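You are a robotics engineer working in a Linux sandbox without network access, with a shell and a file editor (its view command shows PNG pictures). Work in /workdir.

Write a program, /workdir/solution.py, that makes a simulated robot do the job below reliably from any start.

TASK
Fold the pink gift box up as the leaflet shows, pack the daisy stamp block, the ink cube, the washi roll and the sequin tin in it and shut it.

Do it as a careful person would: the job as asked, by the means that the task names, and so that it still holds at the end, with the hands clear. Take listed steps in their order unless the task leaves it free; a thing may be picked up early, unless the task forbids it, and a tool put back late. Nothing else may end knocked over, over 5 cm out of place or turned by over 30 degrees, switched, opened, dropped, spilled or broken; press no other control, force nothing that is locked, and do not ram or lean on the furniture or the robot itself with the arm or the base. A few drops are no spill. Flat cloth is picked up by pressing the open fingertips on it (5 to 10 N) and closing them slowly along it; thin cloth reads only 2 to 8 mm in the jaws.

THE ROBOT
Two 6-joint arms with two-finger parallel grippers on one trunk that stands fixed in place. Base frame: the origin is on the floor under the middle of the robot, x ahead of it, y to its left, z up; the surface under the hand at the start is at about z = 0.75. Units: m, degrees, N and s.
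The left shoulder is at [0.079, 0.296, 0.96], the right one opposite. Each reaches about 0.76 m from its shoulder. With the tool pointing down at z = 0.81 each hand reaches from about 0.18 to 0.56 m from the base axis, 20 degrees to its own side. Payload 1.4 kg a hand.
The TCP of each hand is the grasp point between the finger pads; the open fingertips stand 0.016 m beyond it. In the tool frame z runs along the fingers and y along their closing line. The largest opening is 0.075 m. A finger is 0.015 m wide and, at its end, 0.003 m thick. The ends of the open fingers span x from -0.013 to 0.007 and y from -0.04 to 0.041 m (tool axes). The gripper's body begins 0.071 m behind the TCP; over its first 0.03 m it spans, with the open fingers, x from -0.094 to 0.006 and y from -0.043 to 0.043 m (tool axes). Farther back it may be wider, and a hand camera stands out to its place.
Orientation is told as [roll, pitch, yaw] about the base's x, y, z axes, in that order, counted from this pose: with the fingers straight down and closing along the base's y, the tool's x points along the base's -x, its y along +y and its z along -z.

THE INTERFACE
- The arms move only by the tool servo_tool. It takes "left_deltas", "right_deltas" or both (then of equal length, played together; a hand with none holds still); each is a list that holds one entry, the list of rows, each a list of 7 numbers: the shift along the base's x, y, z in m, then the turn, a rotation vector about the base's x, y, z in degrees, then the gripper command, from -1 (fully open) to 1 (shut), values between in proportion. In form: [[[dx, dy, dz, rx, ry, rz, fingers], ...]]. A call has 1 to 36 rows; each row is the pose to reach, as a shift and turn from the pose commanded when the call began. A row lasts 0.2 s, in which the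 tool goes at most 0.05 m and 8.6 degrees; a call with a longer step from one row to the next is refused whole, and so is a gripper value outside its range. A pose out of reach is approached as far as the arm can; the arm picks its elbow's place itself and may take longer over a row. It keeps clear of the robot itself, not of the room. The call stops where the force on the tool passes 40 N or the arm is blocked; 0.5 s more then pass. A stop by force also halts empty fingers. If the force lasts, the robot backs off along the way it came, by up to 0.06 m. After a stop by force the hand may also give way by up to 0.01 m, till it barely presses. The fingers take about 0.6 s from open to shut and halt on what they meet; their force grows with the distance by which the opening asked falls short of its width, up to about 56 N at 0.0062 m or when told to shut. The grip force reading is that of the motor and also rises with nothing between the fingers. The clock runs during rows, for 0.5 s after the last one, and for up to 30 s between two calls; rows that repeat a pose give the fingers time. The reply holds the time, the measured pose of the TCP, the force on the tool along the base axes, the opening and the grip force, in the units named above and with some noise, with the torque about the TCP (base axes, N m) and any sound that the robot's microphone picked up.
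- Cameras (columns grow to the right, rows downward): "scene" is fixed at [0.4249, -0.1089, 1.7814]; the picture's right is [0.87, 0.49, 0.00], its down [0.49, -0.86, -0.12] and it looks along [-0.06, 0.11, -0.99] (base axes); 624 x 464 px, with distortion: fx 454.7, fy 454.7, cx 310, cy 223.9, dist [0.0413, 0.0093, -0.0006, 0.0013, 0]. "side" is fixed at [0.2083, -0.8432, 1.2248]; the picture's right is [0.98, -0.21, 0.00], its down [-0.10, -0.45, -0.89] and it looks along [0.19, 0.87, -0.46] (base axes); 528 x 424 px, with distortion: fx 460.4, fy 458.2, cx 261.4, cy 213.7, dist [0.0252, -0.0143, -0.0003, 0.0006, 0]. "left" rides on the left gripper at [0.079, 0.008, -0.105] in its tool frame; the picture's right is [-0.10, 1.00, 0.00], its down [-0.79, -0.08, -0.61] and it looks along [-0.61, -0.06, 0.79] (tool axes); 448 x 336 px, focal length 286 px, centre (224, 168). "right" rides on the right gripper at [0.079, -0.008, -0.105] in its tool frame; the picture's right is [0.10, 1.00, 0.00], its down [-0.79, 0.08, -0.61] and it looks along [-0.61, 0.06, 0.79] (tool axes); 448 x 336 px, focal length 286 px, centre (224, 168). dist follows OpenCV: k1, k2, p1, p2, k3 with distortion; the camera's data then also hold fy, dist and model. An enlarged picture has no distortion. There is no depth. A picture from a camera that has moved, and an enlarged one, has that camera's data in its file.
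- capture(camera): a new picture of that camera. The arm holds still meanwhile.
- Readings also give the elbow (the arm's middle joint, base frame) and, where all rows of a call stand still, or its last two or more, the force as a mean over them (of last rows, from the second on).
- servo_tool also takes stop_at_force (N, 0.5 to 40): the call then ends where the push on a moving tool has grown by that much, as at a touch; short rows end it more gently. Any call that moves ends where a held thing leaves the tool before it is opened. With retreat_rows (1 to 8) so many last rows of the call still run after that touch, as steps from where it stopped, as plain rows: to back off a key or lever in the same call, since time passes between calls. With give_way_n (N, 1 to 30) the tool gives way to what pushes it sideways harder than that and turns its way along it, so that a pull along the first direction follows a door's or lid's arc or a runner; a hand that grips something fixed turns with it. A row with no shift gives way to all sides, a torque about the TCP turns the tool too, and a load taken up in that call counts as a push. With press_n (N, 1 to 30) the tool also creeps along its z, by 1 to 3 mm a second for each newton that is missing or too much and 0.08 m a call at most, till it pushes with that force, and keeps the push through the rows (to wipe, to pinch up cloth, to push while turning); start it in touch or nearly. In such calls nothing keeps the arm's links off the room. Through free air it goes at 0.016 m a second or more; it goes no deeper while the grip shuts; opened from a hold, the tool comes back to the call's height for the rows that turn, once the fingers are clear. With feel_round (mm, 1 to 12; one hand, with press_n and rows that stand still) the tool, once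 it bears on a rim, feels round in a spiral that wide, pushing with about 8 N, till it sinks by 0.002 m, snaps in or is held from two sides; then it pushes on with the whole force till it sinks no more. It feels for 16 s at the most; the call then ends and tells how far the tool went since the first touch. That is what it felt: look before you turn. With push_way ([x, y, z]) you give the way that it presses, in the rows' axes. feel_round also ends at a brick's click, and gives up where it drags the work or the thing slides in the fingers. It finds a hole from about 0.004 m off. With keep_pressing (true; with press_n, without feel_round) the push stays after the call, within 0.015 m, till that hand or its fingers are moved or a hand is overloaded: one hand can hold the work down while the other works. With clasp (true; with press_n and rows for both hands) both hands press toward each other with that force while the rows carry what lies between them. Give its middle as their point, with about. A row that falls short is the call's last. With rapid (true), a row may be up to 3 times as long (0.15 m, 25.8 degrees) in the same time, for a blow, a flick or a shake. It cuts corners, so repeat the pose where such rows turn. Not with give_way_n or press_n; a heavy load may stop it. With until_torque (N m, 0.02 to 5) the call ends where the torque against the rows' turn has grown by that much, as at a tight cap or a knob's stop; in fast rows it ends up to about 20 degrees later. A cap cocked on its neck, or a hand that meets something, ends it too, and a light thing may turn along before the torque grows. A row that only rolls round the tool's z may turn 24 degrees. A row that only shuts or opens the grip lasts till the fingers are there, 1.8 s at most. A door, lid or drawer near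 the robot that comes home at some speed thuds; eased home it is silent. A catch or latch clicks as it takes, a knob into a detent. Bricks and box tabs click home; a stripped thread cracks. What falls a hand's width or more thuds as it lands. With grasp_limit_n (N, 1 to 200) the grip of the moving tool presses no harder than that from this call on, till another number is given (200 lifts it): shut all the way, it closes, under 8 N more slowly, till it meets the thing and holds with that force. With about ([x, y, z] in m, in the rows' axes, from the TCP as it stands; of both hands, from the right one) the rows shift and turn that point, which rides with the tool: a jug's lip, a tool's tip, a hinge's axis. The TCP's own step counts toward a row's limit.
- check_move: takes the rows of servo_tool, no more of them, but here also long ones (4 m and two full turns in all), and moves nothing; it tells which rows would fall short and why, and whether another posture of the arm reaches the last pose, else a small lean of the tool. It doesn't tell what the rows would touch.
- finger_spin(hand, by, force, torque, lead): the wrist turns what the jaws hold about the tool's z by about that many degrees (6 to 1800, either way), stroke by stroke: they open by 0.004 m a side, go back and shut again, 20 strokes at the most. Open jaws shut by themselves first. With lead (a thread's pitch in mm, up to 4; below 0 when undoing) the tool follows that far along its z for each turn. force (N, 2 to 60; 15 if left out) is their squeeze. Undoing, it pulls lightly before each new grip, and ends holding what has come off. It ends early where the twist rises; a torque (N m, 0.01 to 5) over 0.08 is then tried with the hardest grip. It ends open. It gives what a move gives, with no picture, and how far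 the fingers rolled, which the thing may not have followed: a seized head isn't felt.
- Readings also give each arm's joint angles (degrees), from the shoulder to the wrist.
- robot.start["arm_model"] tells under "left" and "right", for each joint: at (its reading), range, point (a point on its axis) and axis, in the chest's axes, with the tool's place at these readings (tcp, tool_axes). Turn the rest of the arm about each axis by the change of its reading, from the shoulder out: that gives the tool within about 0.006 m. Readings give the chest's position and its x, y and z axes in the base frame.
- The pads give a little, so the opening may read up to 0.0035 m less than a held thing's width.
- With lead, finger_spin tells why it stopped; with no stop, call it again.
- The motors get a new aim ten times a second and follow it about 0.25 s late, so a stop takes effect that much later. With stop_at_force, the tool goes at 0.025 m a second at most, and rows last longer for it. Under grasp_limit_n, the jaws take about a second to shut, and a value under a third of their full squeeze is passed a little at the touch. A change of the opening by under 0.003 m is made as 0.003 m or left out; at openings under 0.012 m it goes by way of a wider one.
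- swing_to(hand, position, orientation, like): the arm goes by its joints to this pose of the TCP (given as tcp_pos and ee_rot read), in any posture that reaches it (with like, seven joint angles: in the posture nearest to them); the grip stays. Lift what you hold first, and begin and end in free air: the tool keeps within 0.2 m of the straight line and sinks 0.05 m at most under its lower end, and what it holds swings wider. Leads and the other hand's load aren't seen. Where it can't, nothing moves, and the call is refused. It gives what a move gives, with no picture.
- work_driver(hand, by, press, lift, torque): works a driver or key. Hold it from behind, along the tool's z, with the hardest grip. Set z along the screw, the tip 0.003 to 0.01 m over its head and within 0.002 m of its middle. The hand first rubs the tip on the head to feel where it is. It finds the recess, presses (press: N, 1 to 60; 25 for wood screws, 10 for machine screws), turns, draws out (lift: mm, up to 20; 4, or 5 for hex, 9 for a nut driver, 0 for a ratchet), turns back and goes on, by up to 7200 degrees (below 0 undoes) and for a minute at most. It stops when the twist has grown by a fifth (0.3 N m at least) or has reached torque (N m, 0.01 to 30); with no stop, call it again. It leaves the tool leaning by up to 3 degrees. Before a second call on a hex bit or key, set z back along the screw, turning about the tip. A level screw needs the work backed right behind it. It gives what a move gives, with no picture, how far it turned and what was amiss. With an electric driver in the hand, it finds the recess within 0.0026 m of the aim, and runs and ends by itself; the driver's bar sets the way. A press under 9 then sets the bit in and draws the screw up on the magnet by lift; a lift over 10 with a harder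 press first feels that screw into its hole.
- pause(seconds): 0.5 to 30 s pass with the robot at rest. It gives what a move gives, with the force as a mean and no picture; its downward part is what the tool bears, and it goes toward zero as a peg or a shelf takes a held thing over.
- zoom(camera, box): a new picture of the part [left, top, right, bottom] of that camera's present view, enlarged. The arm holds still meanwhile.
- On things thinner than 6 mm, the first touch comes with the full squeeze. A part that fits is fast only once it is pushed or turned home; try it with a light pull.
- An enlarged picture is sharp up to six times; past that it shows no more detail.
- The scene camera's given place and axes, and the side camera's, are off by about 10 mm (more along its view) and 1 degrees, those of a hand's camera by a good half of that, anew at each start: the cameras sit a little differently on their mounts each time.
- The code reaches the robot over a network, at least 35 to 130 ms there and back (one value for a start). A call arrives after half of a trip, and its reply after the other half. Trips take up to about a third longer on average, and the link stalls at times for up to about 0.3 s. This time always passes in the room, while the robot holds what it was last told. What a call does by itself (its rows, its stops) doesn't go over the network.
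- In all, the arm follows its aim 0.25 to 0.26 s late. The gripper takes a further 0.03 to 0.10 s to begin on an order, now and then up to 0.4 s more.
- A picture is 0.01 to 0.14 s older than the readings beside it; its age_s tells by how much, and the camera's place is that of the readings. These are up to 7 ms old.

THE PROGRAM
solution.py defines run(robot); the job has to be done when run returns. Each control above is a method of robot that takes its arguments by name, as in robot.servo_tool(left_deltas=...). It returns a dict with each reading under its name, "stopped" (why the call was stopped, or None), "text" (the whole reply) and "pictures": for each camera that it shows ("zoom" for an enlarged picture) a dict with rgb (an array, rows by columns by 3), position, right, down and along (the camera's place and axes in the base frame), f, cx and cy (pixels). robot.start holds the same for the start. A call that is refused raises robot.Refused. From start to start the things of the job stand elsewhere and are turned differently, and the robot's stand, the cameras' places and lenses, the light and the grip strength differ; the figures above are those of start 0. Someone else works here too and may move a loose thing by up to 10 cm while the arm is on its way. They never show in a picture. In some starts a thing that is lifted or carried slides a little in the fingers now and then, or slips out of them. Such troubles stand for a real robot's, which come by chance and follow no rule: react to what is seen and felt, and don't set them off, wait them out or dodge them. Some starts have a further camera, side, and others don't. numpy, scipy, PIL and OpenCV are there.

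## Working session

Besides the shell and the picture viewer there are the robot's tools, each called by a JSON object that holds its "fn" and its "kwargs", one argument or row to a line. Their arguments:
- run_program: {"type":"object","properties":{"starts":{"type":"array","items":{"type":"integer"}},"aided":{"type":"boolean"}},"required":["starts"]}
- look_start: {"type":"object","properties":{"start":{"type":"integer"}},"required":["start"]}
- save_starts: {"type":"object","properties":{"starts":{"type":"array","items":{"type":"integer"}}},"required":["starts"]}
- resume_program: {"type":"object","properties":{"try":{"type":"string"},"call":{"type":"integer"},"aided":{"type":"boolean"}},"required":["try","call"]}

Start 0 reads:
time: 0.0
left_tcp_pos: [0.3205, 0.231, 0.9607]
left_ee_rot: [0.0, -0.1, -0.3]
left_ft_force: [0.6, -0.1, -0.3]
left_torque: [0.03, 0.0, 0.0]
left_opening: 0.075
left_grasp_force: 0.0
left_joint angles: [12.8, 8.8, 0.0, 99.5, 71.6, 90.0, 12.5]
left_elbow: [0.1188, 0.2871, 1.221]
right_tcp_pos: [0.2703, -0.0411, 0.9615]
right_ee_rot: [-0.3, -0.5, 0.8]
right_ft_force: [0.5, 0.2, -0.1]
right_torque: [0.02, 0.03, 0.02]
right_opening: 0.075
right_grasp_force: 0.0
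right_joint angles: [45.9, 20.0, 0.0, 85.1, 74.8, 90.6, 45.1]
right_elbow: [0.1372, -0.2209, 1.208]
chest position: [-0.0, 0.0002, 0.9599]
chest axes: [[1.0, 0.0, 0.0], [0.0, 1.0, 0.0], [0.0, 0.0, 1.0]]
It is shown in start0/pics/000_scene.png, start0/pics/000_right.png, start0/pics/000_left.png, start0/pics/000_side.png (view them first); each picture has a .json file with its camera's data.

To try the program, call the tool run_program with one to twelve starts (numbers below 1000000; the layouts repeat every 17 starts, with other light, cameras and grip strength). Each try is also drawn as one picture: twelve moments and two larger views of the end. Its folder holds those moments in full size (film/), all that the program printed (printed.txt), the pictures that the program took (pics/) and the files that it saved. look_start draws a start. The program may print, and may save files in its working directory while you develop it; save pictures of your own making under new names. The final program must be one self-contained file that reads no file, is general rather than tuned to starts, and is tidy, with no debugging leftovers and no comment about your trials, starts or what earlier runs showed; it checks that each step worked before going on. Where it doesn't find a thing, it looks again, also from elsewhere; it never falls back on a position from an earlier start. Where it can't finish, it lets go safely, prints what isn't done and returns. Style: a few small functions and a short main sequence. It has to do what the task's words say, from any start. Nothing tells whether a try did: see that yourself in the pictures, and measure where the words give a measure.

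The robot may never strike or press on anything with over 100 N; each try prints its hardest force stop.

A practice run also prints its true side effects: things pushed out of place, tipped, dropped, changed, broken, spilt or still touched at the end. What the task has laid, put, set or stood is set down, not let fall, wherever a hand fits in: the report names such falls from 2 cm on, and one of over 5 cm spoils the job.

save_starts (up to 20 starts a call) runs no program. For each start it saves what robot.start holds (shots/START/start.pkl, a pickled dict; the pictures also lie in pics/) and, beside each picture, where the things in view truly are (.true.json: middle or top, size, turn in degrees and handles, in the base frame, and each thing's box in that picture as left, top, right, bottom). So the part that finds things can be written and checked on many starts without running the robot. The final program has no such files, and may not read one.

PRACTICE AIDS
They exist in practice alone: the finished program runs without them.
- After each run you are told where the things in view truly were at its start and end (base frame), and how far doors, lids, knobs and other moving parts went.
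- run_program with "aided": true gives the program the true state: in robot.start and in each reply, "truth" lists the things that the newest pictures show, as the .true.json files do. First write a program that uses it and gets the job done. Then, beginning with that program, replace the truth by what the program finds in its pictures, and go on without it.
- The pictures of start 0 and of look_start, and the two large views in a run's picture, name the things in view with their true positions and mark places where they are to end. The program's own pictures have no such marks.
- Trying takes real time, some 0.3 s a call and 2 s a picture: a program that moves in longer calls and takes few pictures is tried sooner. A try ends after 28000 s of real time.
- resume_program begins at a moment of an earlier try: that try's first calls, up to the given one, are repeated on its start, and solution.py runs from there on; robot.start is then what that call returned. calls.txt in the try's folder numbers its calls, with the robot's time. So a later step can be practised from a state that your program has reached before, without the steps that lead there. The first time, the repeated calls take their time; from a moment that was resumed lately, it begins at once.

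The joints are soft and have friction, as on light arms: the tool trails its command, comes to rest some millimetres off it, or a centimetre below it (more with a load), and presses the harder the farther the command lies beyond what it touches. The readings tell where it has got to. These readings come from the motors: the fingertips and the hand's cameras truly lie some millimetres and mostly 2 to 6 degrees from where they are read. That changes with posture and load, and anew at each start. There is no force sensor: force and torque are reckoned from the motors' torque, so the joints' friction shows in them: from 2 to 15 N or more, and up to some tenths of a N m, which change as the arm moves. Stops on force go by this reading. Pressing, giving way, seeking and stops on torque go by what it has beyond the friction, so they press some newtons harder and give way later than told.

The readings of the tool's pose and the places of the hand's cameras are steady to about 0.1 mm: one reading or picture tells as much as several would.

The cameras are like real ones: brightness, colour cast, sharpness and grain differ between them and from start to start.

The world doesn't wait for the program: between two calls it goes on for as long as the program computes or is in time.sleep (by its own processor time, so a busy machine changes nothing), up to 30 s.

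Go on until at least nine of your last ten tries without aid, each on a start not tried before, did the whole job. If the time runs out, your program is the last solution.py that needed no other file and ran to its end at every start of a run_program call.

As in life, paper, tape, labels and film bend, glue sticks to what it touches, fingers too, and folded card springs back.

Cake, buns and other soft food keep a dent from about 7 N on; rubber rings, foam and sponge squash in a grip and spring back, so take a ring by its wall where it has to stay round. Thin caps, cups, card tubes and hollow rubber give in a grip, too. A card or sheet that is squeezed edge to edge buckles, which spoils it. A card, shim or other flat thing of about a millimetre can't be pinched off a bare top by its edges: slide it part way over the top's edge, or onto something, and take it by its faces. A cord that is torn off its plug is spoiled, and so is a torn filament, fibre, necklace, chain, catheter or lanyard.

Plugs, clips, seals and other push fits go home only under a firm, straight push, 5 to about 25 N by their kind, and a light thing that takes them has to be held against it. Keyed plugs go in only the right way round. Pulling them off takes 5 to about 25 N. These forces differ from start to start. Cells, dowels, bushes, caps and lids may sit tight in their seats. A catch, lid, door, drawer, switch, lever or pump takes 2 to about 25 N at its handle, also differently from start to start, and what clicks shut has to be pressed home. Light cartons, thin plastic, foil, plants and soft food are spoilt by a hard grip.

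```bash
cd /workdir; ls -laR . | head -50; for f in start0/pics/*.json; do echo $f; cat $f; echo; done; nproc; free -g; python3 -c "import cv2, scipy, numpy; print(cv2.__version__, scipy.__version__, numpy.__version__)"
```

```text
.:
total 16
drwxr-xr-x  4 agent agent 4096 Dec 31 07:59 .
drwxr-xr-x 22 root  root  4096 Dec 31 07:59 ..
drwxr-xr-x  2 agent agent 4096 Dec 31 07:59 pics
drwxr-xr-x  3 agent agent 4096 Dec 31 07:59 start0

./pics:
total 8
drwxr-xr-x 2 agent agent 4096 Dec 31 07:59 .
drwxr-xr-x 4 agent agent 4096 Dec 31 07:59 ..

./start0:
total 12
drwxr-xr-x 3 agent agent 4096 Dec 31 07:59 .
drwxr-xr-x 4 agent agent 4096 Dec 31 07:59 ..
drwxr-xr-x 2 agent agent 4096 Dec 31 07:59 pics

./start0/pics:
total 1236
drwxr-xr-x 2 agent agent   4096 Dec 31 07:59 .
drwxr-xr-x 3 agent agent   4096 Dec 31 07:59 ..
-rw-r--r-- 1 agent agent    198 Jan  1  1970 000_left.json
-rw-r--r-- 1 agent agent 214715 Jan  1  1970 000_left.png
-rw-r--r-- 1 agent agent    198 Jan  1  1970 000_right.json
-rw-r--r-- 1 agent agent 207853 Jan  1  1970 000_right.png
-rw-r--r-- 1 agent agent    274 Jan  1  1970 000_scene.json
-rw-r--r-- 1 agent agent 437437 Jan  1  1970 000_scene.png
-rw-r--r-- 1 agent agent    276 Jan  1  1970 000_side.json
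-rw-r--r-- 1 agent agent 373495 Jan  1  1970 000_side.png
start0/pics/000_left.json
{"position": [0.2412, 0.2388, 1.0649], "right": [0.105, 0.9944, -0.0006], "down": [0.7846, -0.0825, 0.6144], "along": [0.611, -0.0651, -0.7889], "f": 286.0, "cx": 224.0, "cy": 168.0, "age_s": 0.097}
start0/pics/000_right.json
{"position": [0.1906, -0.0491, 1.0657], "right": [-0.109, 0.994, -0.0071], "down": [0.7806, 0.0901, 0.6185], "along": [0.6154, 0.0619, -0.7857], "f": 286.0, "cx": 224.0, "cy": 168.0, "age_s": 0.085}
start0/pics/000_scene.json
{"position": [0.4249, -0.1089, 1.7814], "right": [0.8703, 0.4925, 0.0], "down": [0.4887, -0.8636, -0.124], "along": [-0.061, 0.1079, -0.9923], "f": 454.7, "cx": 310.0, "cy": 223.9, "fy": 454.7, "dist": [0.0413, 0.0093, -0.0006, 0.0013, 0], "model": "radial", "age_s": 0.096}
start0/pics/000_side.json
{"position": [0.2083, -0.8432, 1.2248], "right": [0.9766, -0.215, 0.0], "down": [-0.099, -0.4497, -0.8877], "along": [0.1908, 0.8669, -0.4604], "f": 460.4, "cx": 261.4, "cy": 213.7, "fy": 458.2, "dist": [0.0252, -0.0143, -0.0003, 0.0006, 0], "model": "radial", "age_s": 0.109}
2
               total        used        free      shared  buff/cache   available
Mem:               3           0           3           0           0           3
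Swap:              0           0           0
4.12.0 1.16.1 2.3.5
```

View /workdir/start0/pics/000_scene.png

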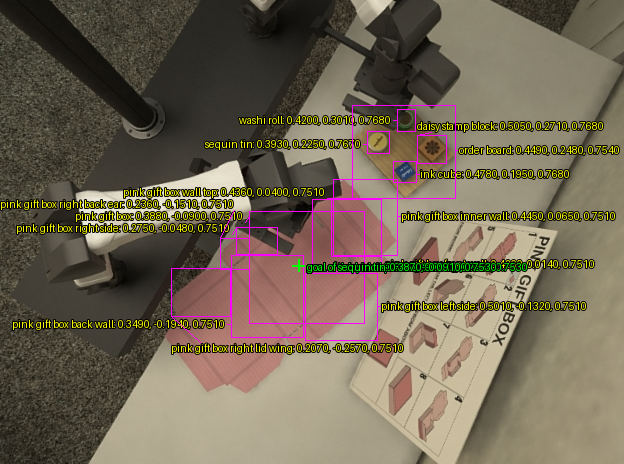

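View /workdir/start0/pics/000_right.png

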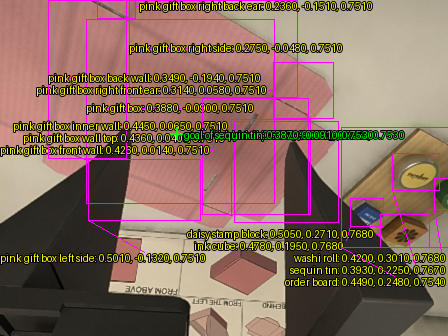

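View /workdir/start0/pics/000_left.png

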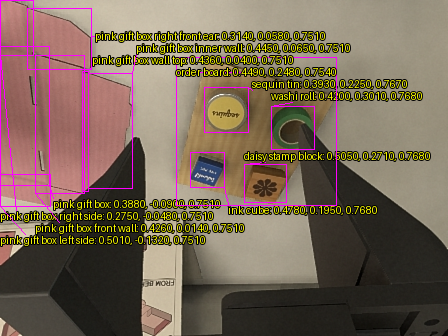

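View /workdir/start0/pics/000_side.png

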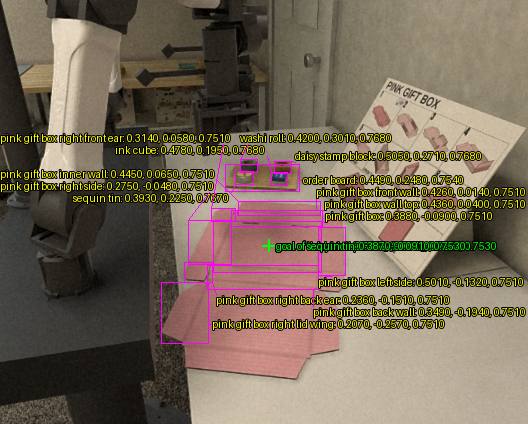

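{"fn": "save_starts", "kwargs": {
  "starts": [0,1,2,3,4,5,6,7,8,9,10,11,12,13,14,15,16]
}}

```text
shots/0: start.pkl, pics/000_scene.true.json, pics/000_right.true.json, pics/000_left.true.json, pics/000_side.true.json
shots/1: start.pkl, pics/000_scene.true.json, pics/000_right.true.json, pics/000_left.true.json, pics/000_side.true.json
shots/2: start.pkl, pics/000_scene.true.json, pics/000_right.true.json, pics/000_left.true.json, pics/000_side.true.json
shots/3: start.pkl, pics/000_scene.true.json, pics/000_right.true.json, pics/000_left.true.json, pics/000_side.true.json
shots/4: start.pkl, pics/000_scene.true.json, pics/000_right.true.json, pics/000_left.true.json, pics/000_side.true.json
shots/5: start.pkl, pics/000_scene.true.json, pics/000_right.true.json, pics/000_left.true.json, pics/000_side.true.json
shots/6: start.pkl, pics/000_scene.true.json, pics/000_right.true.json, pics/000_left.true.json, pics/000_side.true.json
shots/7: start.pkl, pics/000_scene.true.json, pics/000_right.true.json, pics/000_left.true.json, pics/000_side.true.json
shots/8: start.pkl, pics/000_scene.true.json, pics/000_right.true.json, pics/000_left.true.json, pics/000_side.true.json
shots/9: start.pkl, pics/000_scene.true.json, pics/000_right.true.json, pics/000_left.true.json, pics/000_side.true.json
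shots/10: start.pkl, pics/000_scene.true.json, pics/000_right.true.json, pics/000_left.true.json, pics/000_side.true.json
shots/11: start.pkl, pics/000_scene.true.json, pics/000_right.true.json, pics/000_left.true.json, pics/000_side.true.json
shots/12: start.pkl, pics/000_scene.true.json, pics/000_right.true.json, pics/000_left.true.json, pics/000_side.true.json
shots/13: start.pkl, pics/000_scene.true.json, pics/000_right.true.json, pics/000_left.true.json, pics/000_side.true.json
shots/14: start.pkl, pics/000_scene.true.json, pics/000_right.true.json, pics/000_left.true.json, pics/000_side.true.json
shots/15: start.pkl, pics/000_scene.true.json, pics/000_right.true.json, pics/000_left.true.json, pics/000_side.true.json
shots/16: start.pkl, pics/000_scene.true.json, pics/000_right.true.json, pics/000_left.true.json, pics/000_side.true.json
```

```bash
cd /workdir; ls -R shots | head -40; cat shots/0/pics/*scene*.true.json
```

```text
shots:
0
1
10
11
12
13
14
15
16
2
3
4
5
6
7
8
9

shots/0:
pics
start.pkl

shots/0/pics:
000_left.json
000_left.png
000_left.true.json
000_right.json
000_right.png
000_right.true.json
000_scene.json
000_scene.png
000_scene.true.json
000_side.json
000_side.png
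000_side.true.json

shots/1:
pics
start.pkl
{"time_s": 0.0, "things": [{"name": "pink gift box", "centre": [0.388, -0.09, 0.751], "size": [0.193, 0.173, 0.003], "yaw": 160.0, "tilt": 0, "foot_top_z": [0.75, 0.753], "box": [249, 211, 364, 323]}, {"name": "daisy stamp block", "centre": [0.505, 0.271, 0.768], "size": [0.045, 0.045, 0.02], "yaw": -105.0, "tilt": 0, "foot_top_z": [0.758, 0.778], "box": [417, 135, 446, 163]}, {"name": "pink gift box inside", "top": [0.387, -0.091, 0.753], "size": [0.166, 0.136], "yaw": 160.0}, {"name": "ink cube", "centre": [0.478, 0.195, 0.768], "size": [0.034, 0.034, 0.02], "yaw": -115.0, "tilt": 0, "foot_top_z": [0.758, 0.778], "box": [393, 161, 416, 182]}, {"name": "washi roll", "centre": [0.42, 0.301, 0.768], "size": [0.046, 0.046, 0.02], "yaw": 70.0, "tilt": 0, "foot_top_z": [0.758, 0.778], "box": [397, 109, 415, 131]}, {"name": "sequin tin", "centre": [0.393, 0.225, 0.767], "size": [0.048, 0.048, 0.019], "yaw": -99.0, "tilt": 0, "foot_top_z": [0.758, 0.777], "box": [367, 131, 389, 153]}, {"name": "pink gift box right side", "centre": [0.275, -0.048, 0.751], "moves": "turns", "axis": [0.35, 0.94, 0.0], "pivot": [0.297, -0.056, 0.751], "now": 0.0, "shut_open": [90.0, 0.0], "box": [236, 227, 277, 254]}, {"name": "pink gift box right front ear", "centre": [0.314, 0.058, 0.751], "handles": [[0.326, 0.078, 0.751]], "moves": "turns", "axis": [0.94, -0.35, 0.0], "pivot": [0.303, 0.031, 0.751], "now": -0.0, "shut_open": [90.0, 0.0]}, {"name": "pink gift box right back ear", "centre": [0.236, -0.151, 0.751], "handles": [[0.233, -0.172, 0.751]], "moves": "turns", "axis": [-0.94, 0.35, 0.0], "pivot": [0.245, -0.125, 0.751], "now": 0.0, "shut_open": [90.0, 0.0], "box": [220, 238, 249, 269]}, {"name": "order board", "centre": [0.449, 0.248, 0.754], "size":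 [0.15, 0.18, 0.008], "yaw": -109.0, "tilt": 0, "foot_top_z": [0.75, 0.758], "box": [352, 105, 455, 198]}, {"name": "pink gift box front wall", "centre": [0.426, 0.014, 0.751], "moves": "turns", "axis": [0.94, -0.35, 0.0], "pivot": [0.418, -0.009, 0.751], "now": -0.0, "shut_open": [90.0, 0.0], "box": [312, 199, 381, 271]}, {"name": "pink gift box back wall", "centre": [0.349, -0.194, 0.751], "moves": "turns", "axis": [-0.94, 0.35, 0.0], "pivot": [0.357, -0.171, 0.751], "now": -0.0, "shut_open": [90.0, 0.0], "box": [231, 255, 303, 337]}, {"name": "pink gift box wall top", "centre": [0.436, 0.04, 0.751], "moves": "turns", "axis": [0.94, -0.35, 0.0], "pivot": [0.435, 0.036, 0.751], "now": -0.0, "shut_open": [90.0, 0.0], "box": [331, 198, 381, 256]}, {"name": "pink gift box inner wall", "centre": [0.445, 0.065, 0.751], "handles": [[0.451, 0.08, 0.751]], "moves": "turns", "axis": [0.94, -0.35, 0.0], "pivot": [0.437, 0.043, 0.751], "now": 0.0, "shut_open": [90.0, 0.0], "box": [333, 179, 397, 255]}, {"name": "pink gift box right lid wing", "centre": [0.207, -0.257, 0.751], "handles": [[0.191, -0.262, 0.751]], "moves": "turns", "axis": [0.35, 0.94, 0.0], "pivot": [0.226, -0.26, 0.751], "now": 0.0, "shut_open": [90.0, 0.0], "box": [171, 268, 230, 316]}, {"name": "pink gift box left side", "centre": [0.501, -0.132, 0.751], "moves": "turns", "axis": [-0.35, -0.94, 0.0], "pivot": [0.478, -0.124, 0.751], "now": 0.0, "shut_open": [90.0, 0.0], "box": [305, 273, 377, 340]}]}
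```

```bash
cd /workdir; cat > /tmp/a.py <<'E'
import json,glob,pickle
import numpy as np
for s in range(17):
    th={}
    for f in glob.glob(f'shots/{s}/pics/*.true.json'):
        for t in json.load(open(f))['things']: th[t['name']]=t
    print('=====',s)
    for n,t in sorted(th.items()):
        if s in(1,2) or 'moves' not in t:
            t=dict(t); t.pop('box',None); t.pop('name'); t.pop('tilt',None);t.pop('foot_top_z',None)
            print('  ',n,t)
d=pickle.load(open('shots/0/start.pkl','rb'))
for k,v in d.items():
    if k!='pictures': print(k,v)
print({k:(v if k!='rgb' else v.shape) for k,v in d['pictures']['scene'].items()})
E
python3 /tmp/a.py
python3 - <<'E'
from PIL import Image
ims=[Image.open(f'/workdir/shots/{s}/pics/000_scene.png') for s in range(17)]
print([i.size for i in ims])
for k in range(2):
    W=Image.new('RGB',(624*3,464*3))
    for i,im in enumerate(ims[k*9:k*9+9]): W.paste(im.resize((624,464)),(624*(i%3),464*(i//3)))
    W.save(f'/tmp/m{k}.png')
E
```

```text
===== 0
   daisy stamp block {'centre': [0.505, 0.271, 0.768], 'size': [0.045, 0.045, 0.02], 'yaw': -105.0}
   ink cube {'centre': [0.478, 0.195, 0.768], 'size': [0.034, 0.034, 0.02], 'yaw': -115.0}
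   order board {'centre': [0.449, 0.248, 0.754], 'size': [0.15, 0.18, 0.008], 'yaw': -109.0}
   pink gift box {'centre': [0.388, -0.09, 0.751], 'size': [0.193, 0.173, 0.003], 'yaw': 160.0}
   pink gift box inside {'top': [0.387, -0.091, 0.753], 'size': [0.166, 0.136], 'yaw': 160.0}
   sequin tin {'centre': [0.393, 0.225, 0.767], 'size': [0.048, 0.048, 0.019], 'yaw': -99.0}
   washi roll {'centre': [0.42, 0.301, 0.768], 'size': [0.046, 0.046, 0.02], 'yaw': 70.0}
===== 1
   daisy stamp block {'centre': [0.547, 0.223, 0.768], 'size': [0.045, 0.045, 0.02], 'yaw': -144.0}
   ink cube {'centre': [0.478, 0.181, 0.768], 'size': [0.034, 0.034, 0.02], 'yaw': -154.0}
   order board {'centre': [0.489, 0.24, 0.754], 'size': [0.15, 0.18, 0.008], 'yaw': -148.0}
   pink gift box {'centre': [0.393, -0.133, 0.751], 'size': [0.193, 0.173, 0.003], 'yaw': -165.0}
   pink gift box back wall {'centre': [0.421, -0.24, 0.751], 'moves': 'turns', 'axis': [-0.97, -0.26, 0.0], 'pivot': [0.415, -0.217, 0.751], 'now': -0.0, 'shut_open': [90.0, 0.0]}
   pink gift box front wall {'centre': [0.364, -0.026, 0.751], 'moves': 'turns', 'axis': [0.97, 0.26, 0.0], 'pivot': [0.37, -0.049, 0.751], 'now': -0.0, 'shut_open': [90.0, 0.0]}
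   pink gift box inner wall {'centre': [0.35, 0.026, 0.751], 'handles': [[0.346, 0.041, 0.751]], 'moves': 'turns', 'axis': [0.97, 0.26, 0.0], 'pivot': [0.356, 0.003, 0.751], 'now': 0.0, 'shut_open': [90.0, 0.0]}
   pink gift box inside {'top': [0.393, -0.135, 0.753], 'size': [0.166, 0.136], 'yaw': -165.0}
   pink gift box left front ear {'centre': [0.48, 0.006, 0.751], 'handles': [[0.465, 0.026, 0.751]], 'moves': 'turns', 'axis': [0.97, 0.26, 0.0], 'pivot': [0.488, -0.022, 0.751], 'now': -0.0, 'shut_open': [90.0, 0.0]}
   pink gift box left side {'centre': [0.509, -0.102, 0.751], 'moves': 'turns', 'axis': [0.26, -0.97, 0.0], 'pivot': [0.486, -0.108, 0.751], 'now': 0.0, 'shut_open': [90.0, 0.0]}
   pink gift box right back ear {'centre': [0.304, -0.271, 0.751], 'handles': [[0.314, -0.289, 0.751]], 'moves': 'turns', 'axis': [-0.97, -0.26, 0.0], 'pivot': [0.297, -0.245, 0.751], 'now': 0.0, 'shut_open': [90.0, 0.0]}
   pink gift box right front ear {'centre': [0.247, -0.055, 0.751], 'handles': [[0.245, -0.032, 0.751]], 'moves': 'turns', 'axis': [0.97, 0.26, 0.0], 'pivot': [0.254, -0.084, 0.751], 'now': -0.0, 'shut_open': [90.0, 0.0]}
   pink gift box right side {'centre': [0.276, -0.164, 0.751], 'moves': 'turns', 'axis': [-0.26, 0.97, 0.0], 'pivot': [0.299, -0.158, 0.751], 'now': 0.0, 'shut_open': [90.0, 0.0]}
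   pink gift box wall top {'centre': [0.357, 0.0, 0.751], 'moves': 'turns', 'axis': [0.97, 0.26, 0.0], 'pivot': [0.358, -0.003, 0.751], 'now': -0.0, 'shut_open': [90.0, 0.0]}
   sequin tin {'centre': [0.431, 0.257, 0.767], 'size': [0.048, 0.048, 0.019], 'yaw': -138.0}
   washi roll {'centre': [0.5, 0.299, 0.768], 'size': [0.046, 0.046, 0.02], 'yaw': 32.0}
===== 2
   daisy stamp block {'centre': [0.49, 0.223, 0.768], 'size': [0.045, 0.045, 0.02], 'yaw': -167.0}
   ink cube {'centre': [0.411, 0.211, 0.768], 'size': [0.034, 0.034, 0.02], 'yaw': -177.0}
   pink gift box {'centre': [0.389, -0.09, 0.751], 'size': [0.193, 0.173, 0.003], 'yaw': 149.0}
   pink gift box back wall {'centre': [0.331, -0.185, 0.751], 'moves': 'turns', 'axis': [-0.85, 0.52, 0.0], 'pivot': [0.344, -0.164, 0.751], 'now': -0.0, 'shut_open': [90.0, 0.0]}
   pink gift box front wall {'centre': [0.447, 0.004, 0.751], 'moves': 'turns', 'axis': [0.85, -0.52, 0.0], 'pivot': [0.434, -0.016, 0.751], 'now': -0.0, 'shut_open': [90.0, 0.0]}
   pink gift box inner wall {'centre': [0.475, 0.051, 0.751], 'handles': [[0.483, 0.064, 0.751]], 'moves': 'turns', 'axis': [0.85, -0.52, 0.0], 'pivot': [0.463, 0.031, 0.751], 'now': -0.0, 'shut_open': [90.0, 0.0]}
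   pink gift box inside {'top': [0.388, -0.092, 0.753], 'size': [0.166, 0.136], 'yaw': 149.0}
   pink gift box left side {'centre': [0.492, -0.153, 0.751], 'moves': 'turns', 'axis': [-0.52, -0.85, 0.0], 'pivot': [0.471, -0.14, 0.751], 'now': 0.0, 'shut_open': [90.0, 0.0]}
   pink gift box lid {'centre': [0.276, -0.275, 0.751], 'moves': 'turns', 'axis': [-0.85, 0.52, 0.0], 'pivot': [0.319, -0.205, 0.751], 'now': -0.0, 'shut_open': [90.0, 0.0]}
   pink gift box right back ear {'centre': [0.229, -0.122, 0.751], 'handles': [[0.222, -0.141, 0.751]], 'moves': 'turns', 'axis': [-0.85, 0.52, 0.0], 'pivot': [0.242, -0.098, 0.751], 'now': 0.0, 'shut_open': [90.0, 0.0]}
   pink gift box right front ear {'centre': [0.345, 0.069, 0.751], 'handles': [[0.36, 0.086, 0.751]], 'moves': 'turns', 'axis': [0.85, -0.52, 0.0], 'pivot': [0.329, 0.044, 0.751], 'now': -0.0, 'shut_open': [90.0, 0.0]}
   pink gift box right lid wing {'centre': [0.18, -0.22, 0.751], 'handles': [[0.163, -0.222, 0.751]], 'moves': 'turns', 'axis': [0.52, 0.85, 0.0], 'pivot': [0.198, -0.227, 0.751], 'now': 0.0, 'shut_open': [90.0, 0.0]}
   pink gift box right side {'centre': [0.286, -0.027, 0.751], 'moves': 'turns', 'axis': [0.52, 0.85, 0.0], 'pivot': [0.307, -0.04, 0.751], 'now': 0.0, 'shut_open': [90.0, 0.0]}
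   pink gift box wall top {'centre': [0.461, 0.028, 0.751], 'moves': 'turns', 'axis': [0.85, -0.52, 0.0], 'pivot': [0.459, 0.025, 0.751], 'now': -0.0, 'shut_open': [90.0, 0.0]}
   sequin tin {'centre': [0.397, 0.3, 0.767], 'size': [0.048, 0.048, 0.019], 'yaw': -161.0}
   washi roll {'centre': [0.476, 0.312, 0.768], 'size': [0.046, 0.046, 0.02], 'yaw': 9.0}
===== 3
   daisy stamp block {'centre': [0.492, 0.154, 0.768], 'size': [0.045, 0.045, 0.02], 'yaw': -45.0}
   ink cube {'centre': [0.544, 0.093, 0.768], 'size': [0.034, 0.034, 0.02], 'yaw': -55.0}
   order board {'centre': [0.484, 0.094, 0.754], 'size': [0.15, 0.18, 0.008], 'yaw': -49.0}
   pink gift box {'centre': [0.552, -0.21, 0.751], 'size': [0.193, 0.173, 0.003], 'yaw': 159.0}
   pink gift box inside {'top': [0.551, -0.212, 0.753], 'size': [0.166, 0.136], 'yaw': 159.0}
   sequin tin {'centre': [0.476, 0.034, 0.767], 'size': [0.048, 0.048, 0.019], 'yaw': -39.0}
   washi roll {'centre': [0.424, 0.095, 0.768], 'size': [0.046, 0.046, 0.02], 'yaw': 131.0}
===== 4
   daisy stamp block {'centre': [0.361, 0.151, 0.768], 'size': [0.045, 0.045, 0.02], 'yaw': 20.0}
   ink cube {'centre': [0.438, 0.173, 0.768], 'size': [0.034, 0.034, 0.02], 'yaw': 10.0}
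   order board {'centre': [0.412, 0.119, 0.754], 'size': [0.15, 0.18, 0.008], 'yaw': 16.0}
   pink gift box {'centre': [0.431, -0.19, 0.751], 'size': [0.193, 0.173, 0.003], 'yaw': 141.0}
   pink gift box inside {'top': [0.43, -0.191, 0.753], 'size': [0.166, 0.136], 'yaw': 141.0}
   sequin tin {'centre': [0.463, 0.087, 0.767], 'size': [0.048, 0.048, 0.019], 'yaw': 26.0}
   washi roll {'centre': [0.386, 0.065, 0.768], 'size': [0.046, 0.046, 0.02], 'yaw': -164.0}
===== 5
   daisy stamp block {'centre': [0.509, 0.186, 0.768], 'size': [0.045, 0.045, 0.02], 'yaw': 39.0}
   ink cube {'centre': [0.574, 0.232, 0.768], 'size': [0.034, 0.034, 0.02], 'yaw': 29.0}
   pink gift box {'centre': [0.486, -0.206, 0.751], 'size': [0.193, 0.173, 0.003], 'yaw': 171.0}
   pink gift box inside {'top': [0.486, -0.208, 0.753], 'size': [0.166, 0.136], 'yaw': 171.0}
   sequin tin {'centre': [0.626, 0.159, 0.767], 'size': [0.048, 0.048, 0.019], 'yaw': 45.0}
   washi roll {'centre': [0.561, 0.113, 0.768], 'size': [0.046, 0.046, 0.02], 'yaw': -145.0}
===== 6
   daisy stamp block {'centre': [0.35, 0.221, 0.768], 'size': [0.045, 0.045, 0.02], 'yaw': 65.0}
   ink cube {'centre': [0.389, 0.291, 0.768], 'size': [0.034, 0.034, 0.02], 'yaw': 55.0}
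   order board {'centre': [0.409, 0.234, 0.754], 'size': [0.15, 0.18, 0.008], 'yaw': 61.0}
   pink gift box {'centre': [0.411, -0.119, 0.751], 'size': [0.193, 0.173, 0.003], 'yaw': -171.0}
   pink gift box inside {'top': [0.411, -0.12, 0.753], 'size': [0.166, 0.136], 'yaw': -171.0}
   sequin tin {'centre': [0.467, 0.247, 0.767], 'size': [0.048, 0.048, 0.019], 'yaw': 71.0}
   washi roll {'centre': [0.428, 0.177, 0.768], 'size': [0.046, 0.046, 0.02], 'yaw': -119.0}
===== 7
   daisy stamp block {'centre': [0.45, 0.257, 0.768], 'size': [0.045, 0.045, 0.02], 'yaw': -80.0}
   ink cube {'centre': [0.459, 0.177, 0.768], 'size': [0.034, 0.034, 0.02], 'yaw': -90.0}
   order board {'centre': [0.409, 0.212, 0.754], 'size': [0.15, 0.18, 0.008], 'yaw': -84.0}
   pink gift box {'centre': [0.435, -0.116, 0.751], 'size': [0.193, 0.173, 0.003], 'yaw': 172.0}
   pink gift box inside {'top': [0.435, -0.117, 0.753], 'size': [0.166, 0.136], 'yaw': 172.0}
   sequin tin {'centre': [0.369, 0.167, 0.767], 'size': [0.048, 0.048, 0.019], 'yaw': -74.0}
   washi roll {'centre': [0.36, 0.246, 0.768], 'size': [0.046, 0.046, 0.02], 'yaw': 96.0}
===== 8
   daisy stamp block {'centre': [0.442, 0.105, 0.768], 'size': [0.045, 0.045, 0.02], 'yaw': -127.0}
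   ink cube {'centre': [0.39, 0.044, 0.768], 'size': [0.034, 0.034, 0.02], 'yaw': -137.0}
   order board {'centre': [0.382, 0.104, 0.754], 'size': [0.15, 0.18, 0.008], 'yaw': -131.0}
   pink gift box {'centre': [0.367, -0.228, 0.751], 'size': [0.193, 0.173, 0.003], 'yaw': 179.0}
   pink gift box inside {'top': [0.367, -0.23, 0.753], 'size': [0.166, 0.136], 'yaw': 179.0}
   sequin tin {'centre': [0.322, 0.103, 0.767], 'size': [0.048, 0.048, 0.019], 'yaw': -121.0}
   washi roll {'centre': [0.374, 0.164, 0.768], 'size': [0.046, 0.046, 0.02], 'yaw': 49.0}
===== 9
   daisy stamp block {'centre': [0.499, 0.195, 0.768], 'size': [0.045, 0.045, 0.02], 'yaw': -88.0}
   ink cube {'centre': [0.497, 0.115, 0.768], 'size': [0.034, 0.034, 0.02], 'yaw': -98.0}
   order board {'centre': [0.453, 0.156, 0.754], 'size': [0.15, 0.18, 0.008], 'yaw': -92.0}
   pink gift box {'centre': [0.398, -0.153, 0.751], 'size': [0.193, 0.173, 0.003], 'yaw': -177.0}
   pink gift box inside {'top': [0.398, -0.155, 0.753], 'size': [0.166, 0.136], 'yaw': -177.0}
   sequin tin {'centre': [0.407, 0.118, 0.767], 'size': [0.048, 0.048, 0.019], 'yaw': -82.0}
   washi roll {'centre': [0.409, 0.198, 0.768], 'size': [0.046, 0.046, 0.02], 'yaw': 88.0}
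===== 10
   daisy stamp block {'centre': [0.346, 0.181, 0.768], 'size': [0.045, 0.045, 0.02], 'yaw': 109.0}
   ink cube {'centre': [0.326, 0.258, 0.768], 'size': [0.034, 0.034, 0.02], 'yaw': 99.0}
   order board {'centre': [0.38, 0.231, 0.754], 'size': [0.15, 0.18, 0.008], 'yaw': 105.0}
   pink gift box {'centre': [0.477, -0.131, 0.751], 'size': [0.193, 0.173, 0.003], 'yaw': 176.0}
   pink gift box inside {'top': [0.477, -0.133, 0.753], 'size': [0.166, 0.136], 'yaw': 176.0}
   sequin tin {'centre': [0.413, 0.281, 0.767], 'size': [0.048, 0.048, 0.019], 'yaw': 115.0}
   washi roll {'centre': [0.433, 0.203, 0.768], 'size': [0.046, 0.046, 0.02], 'yaw': -75.0}
===== 11
   daisy stamp block {'centre': [0.515, 0.005, 0.768], 'size': [0.045, 0.045, 0.02], 'yaw': 150.0}
   ink cube {'centre': [0.449, 0.05, 0.768], 'size': [0.034, 0.034, 0.02], 'yaw': 140.0}
   pink gift box {'centre': [0.488, -0.3, 0.751], 'size': [0.193, 0.173, 0.003], 'yaw': 168.0}
   pink gift box inside {'top': [0.488, -0.302, 0.753], 'size': [0.166, 0.136], 'yaw': 168.0}
   sequin tin {'centre': [0.499, 0.125, 0.767], 'size': [0.048, 0.048, 0.019], 'yaw': 156.0}
   washi roll {'centre': [0.565, 0.08, 0.768], 'size': [0.046, 0.046, 0.02], 'yaw': -34.0}
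===== 12
   daisy stamp block {'centre': [0.428, 0.106, 0.768], 'size': [0.045, 0.045, 0.02], 'yaw': 84.0}
   ink cube {'centre': [0.442, 0.184, 0.768], 'size': [0.034, 0.034, 0.02], 'yaw': 74.0}
   pink gift box {'centre': [0.429, -0.187, 0.751], 'size': [0.193, 0.173, 0.003], 'yaw': -170.0}
   pink gift box inside {'top': [0.429, -0.189, 0.753], 'size': [0.166, 0.136], 'yaw': -170.0}
   sequin tin {'centre': [0.531, 0.169, 0.767], 'size': [0.048, 0.048, 0.019], 'yaw': 90.0}
   washi roll {'centre': [0.517, 0.09, 0.768], 'size': [0.046, 0.046, 0.02], 'yaw': -100.0}
===== 13
   daisy stamp block {'centre': [0.365, 0.349, 0.768], 'size': [0.045, 0.045, 0.02], 'yaw': -26.0}
   ink cube {'centre': [0.434, 0.308, 0.768], 'size': [0.034, 0.034, 0.02], 'yaw': -36.0}
   order board {'centre': [0.377, 0.29, 0.754], 'size': [0.15, 0.18, 0.008], 'yaw': -30.0}
   pink gift box {'centre': [0.449, -0.085, 0.751], 'size': [0.193, 0.173, 0.003], 'yaw': 168.0}
   pink gift box inside {'top': [0.448, -0.087, 0.753], 'size': [0.166, 0.136], 'yaw': 168.0}
   sequin tin {'centre': [0.389, 0.231, 0.767], 'size': [0.048, 0.048, 0.019], 'yaw': -20.0}
   washi roll {'centre': [0.32, 0.272, 0.768], 'size': [0.046, 0.046, 0.02], 'yaw': 150.0}
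===== 14
   daisy stamp block {'centre': [0.635, 0.144, 0.768], 'size': [0.045, 0.045, 0.02], 'yaw': -128.0}
   ink cube {'centre': [0.581, 0.085, 0.768], 'size': [0.034, 0.034, 0.02], 'yaw': -138.0}
   pink gift box {'centre': [0.51, -0.159, 0.751], 'size': [0.193, 0.173, 0.003], 'yaw': 166.0}
   pink gift box inside {'top': [0.509, -0.16, 0.753], 'size': [0.166, 0.136], 'yaw': 166.0}
   sequin tin {'centre': [0.514, 0.145, 0.767], 'size': [0.048, 0.048, 0.019], 'yaw': -122.0}
   washi roll {'centre': [0.568, 0.205, 0.768], 'size': [0.046, 0.046, 0.02], 'yaw': 48.0}
===== 15
   daisy stamp block {'centre': [0.421, 0.173, 0.768], 'size': [0.045, 0.045, 0.02], 'yaw': -105.0}
   ink cube {'centre': [0.396, 0.097, 0.768], 'size': [0.034, 0.034, 0.02], 'yaw': -115.0}
   order board {'centre': [0.366, 0.149, 0.754], 'size': [0.15, 0.18, 0.008], 'yaw': -109.0}
   pink gift box {'centre': [0.419, -0.158, 0.751], 'size': [0.193, 0.173, 0.003], 'yaw': 166.0}
   pink gift box inside {'top': [0.419, -0.16, 0.753], 'size': [0.166, 0.136], 'yaw': 166.0}
   sequin tin {'centre': [0.311, 0.125, 0.767], 'size': [0.048, 0.048, 0.019], 'yaw': -99.0}
   washi roll {'centre': [0.336, 0.201, 0.768], 'size': [0.046, 0.046, 0.02], 'yaw': 71.0}
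===== 16
   daisy stamp block {'centre': [0.487, 0.063, 0.768], 'size': [0.045, 0.045, 0.02], 'yaw': 151.0}
   ink cube {'centre': [0.42, 0.106, 0.768], 'size': [0.034, 0.034, 0.02], 'yaw': 141.0}
   order board {'centre': [0.478, 0.122, 0.754], 'size': [0.15, 0.18, 0.008], 'yaw': 147.0}
   pink gift box {'centre': [0.498, -0.231, 0.751], 'size': [0.193, 0.173, 0.003], 'yaw': 172.0}
   pink gift box inside {'top': [0.497, -0.232, 0.753], 'size': [0.166, 0.136], 'yaw': 172.0}
   sequin tin {'centre': [0.468, 0.182, 0.767], 'size': [0.048, 0.048, 0.019], 'yaw': 157.0}
   washi roll {'centre': [0.536, 0.139, 0.768], 'size': [0.046, 0.046, 0.02], 'yaw': -33.0}
stopped None
text time: 0.0
left_tcp_pos: [0.3205, 0.231, 0.9607]
left_ee_rot: [0.0, -0.1, -0.3]
left_ft_force: [0.6, -0.1, -0.3]
left_torque: [0.03, 0.0, 0.0]
left_opening: 0.075
left_grasp_force: 0.0
left_joint angles: [12.8, 8.8, 0.0, 99.5, 71.6, 90.0, 12.5]
left_elbow: [0.1188, 0.2871, 1.221]
right_tcp_pos: [0.2703, -0.0411, 0.9615]
right_ee_rot: [-0.3, -0.5, 0.8]
right_ft_force: [0.5, 0.2, -0.1]
right_torque: [0.02, 0.03, 0.02]
right_opening: 0.075
right_grasp_force: 0.0
right_joint angles: [45.9, 20.0, 0.0, 85.1, 74.8, 90.6, 45.1]
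right_elbow: [0.1372, -0.2209, 1.208]
chest position: [-0.0, 0.0002, 0.9599]
chest axes: [[1.0, 0.0, 0.0], [0.0, 1.0, 0.0], [0.0, 0.0, 1.0]]
time 0.0
left_tcp_pos [0.3205, 0.231, 0.9607]
left_ee_rot [0.0, -0.1, -0.3]
left_ft_force [0.6, -0.1, -0.3]
left_torque [0.03, 0.0, 0.0]
left_opening 0.075
left_grasp_force 0.0
left_joint angles [12.8, 8.8, 0.0, 99.5, 71.6, 90.0, 12.5]
left_elbow [0.1188, 0.2871, 1.221]
right_tcp_pos [0.2703, -0.0411, 0.9615]
right_ee_rot [-0.3, -0.5, 0.8]
right_ft_force [0.5, 0.2, -0.1]
right_torque [0.02, 0.03, 0.02]
right_opening 0.075
right_grasp_force 0.0
right_joint angles [45.9, 20.0, 0.0, 85.1, 74.8, 90.6, 45.1]
right_elbow [0.1372, -0.2209, 1.208]
chest position [-0.0, 0.0002, 0.9599]
chest axes [[1.0, 0.0, 0.0], [0.0, 1.0, 0.0], [0.0, 0.0, 1.0]]
arm_model {'left': {'at': [12.82, 8.76, 0.0, 99.5, 71.59, 90.01, 12.47], 'range': [[-148.0, 173.0], [-88.0, 118.0], [0.0, 0.0], [2.0, 175.0], [-88.0, 88.0], [2.0, 178.0], [-118.0, 118.0]], 'point': [[0.06, 0.3, -0.0409], [0.0795, 0.2955, 0.0], [0.0795, 0.2955, 0.0], [0.1187, 0.2866, 0.2609], [0.3639, 0.2308, 0.2411], [0.4026, 0.2221, 0.1672], [0.3642, 0.2308, 0.1318]], 'axis': [[0.0, 0.0, -1.0], [0.2218, 0.9751, 0.0], [0.0, 0.0, 0.0], [0.2218, 0.9751, 0.0], [0.2218, 0.9751, 0.0], [0.9751, -0.2218, 0.0025], [-0.0025, 0.0005, 1.0]], 'slides': [False, False, False, False, False, False, False], 'tcp': [0.3205, 0.231, 0.0007], 'tool_axes': [[-1.0, 0.006, -0.0025], [0.006, 1.0, -0.0004], [0.0025, -0.0005, -1.0]]}, 'right': {'at': [45.86, 20.03, 0.0, 85.06, 74.79, 90.58, 45.1], 'range': [[-148.0, 173.0], [-88.0, 118.0], [0.0, 0.0], [2.0, 175.0], [-88.0, 88.0], [2.0, 178.0], [-118.0, 118.0]], 'point': [[0.06, -0.3, -0.0409], [0.0739, -0.2856, 0.0], [0.0739, -0.2856, 0.0], [0.1369, -0.2207, 0.248], [0.3125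, -0.0397, 0.2422], [0.3401, -0.0113, 0.1682], [0.3129, -0.0399, 0.1329]], 'axis': [[0.0, 0.0, 1.0], [-0.7177, 0.6964, 0.0], [0.0, 0.0, 0.0], [-0.7177, 0.6964, 0.0], [-0.7177, 0.6964, 0.0], [-0.6964, -0.7177, -0.002], [0.0087, -0.0057, -0.9999]], 'slides': [False, False, False, False, False, False, False], 'tcp': [0.2701, -0.0412, 0.0015], 'tool_axes': [[-0.9999, -0.0133, -0.0086], [-0.0132, 0.9999, -0.0058], [0.0087, -0.0057, -0.9999]]}}
{'position': array([ 0.4249, -0.1089,  1.7814]), 'right': array([0.8703, 0.4925, 0.    ]), 'down': array([ 0.4887, -0.8636, -0.124 ]), 'along': array([-0.061 ,  0.1079, -0.9923]), 'f': 454.7, 'cx': 310.0, 'cy': 223.9, 'fy': 454.7, 'dist': array([ 0.0413,  0.0093, -0.0006,  0.0013,  0.    ]), 'model': 'radial', 'age_s': 0.096, 'rgb': (464, 624, 3)}
[(624, 464), (624, 464), (624, 464), (624, 464), (624, 464), (624, 464), (624, 464), (624, 464), (624, 464), (624, 464), (624, 464), (624, 464), (624, 464), (624, 464), (624, 464), (624, 464), (624, 464)]
```

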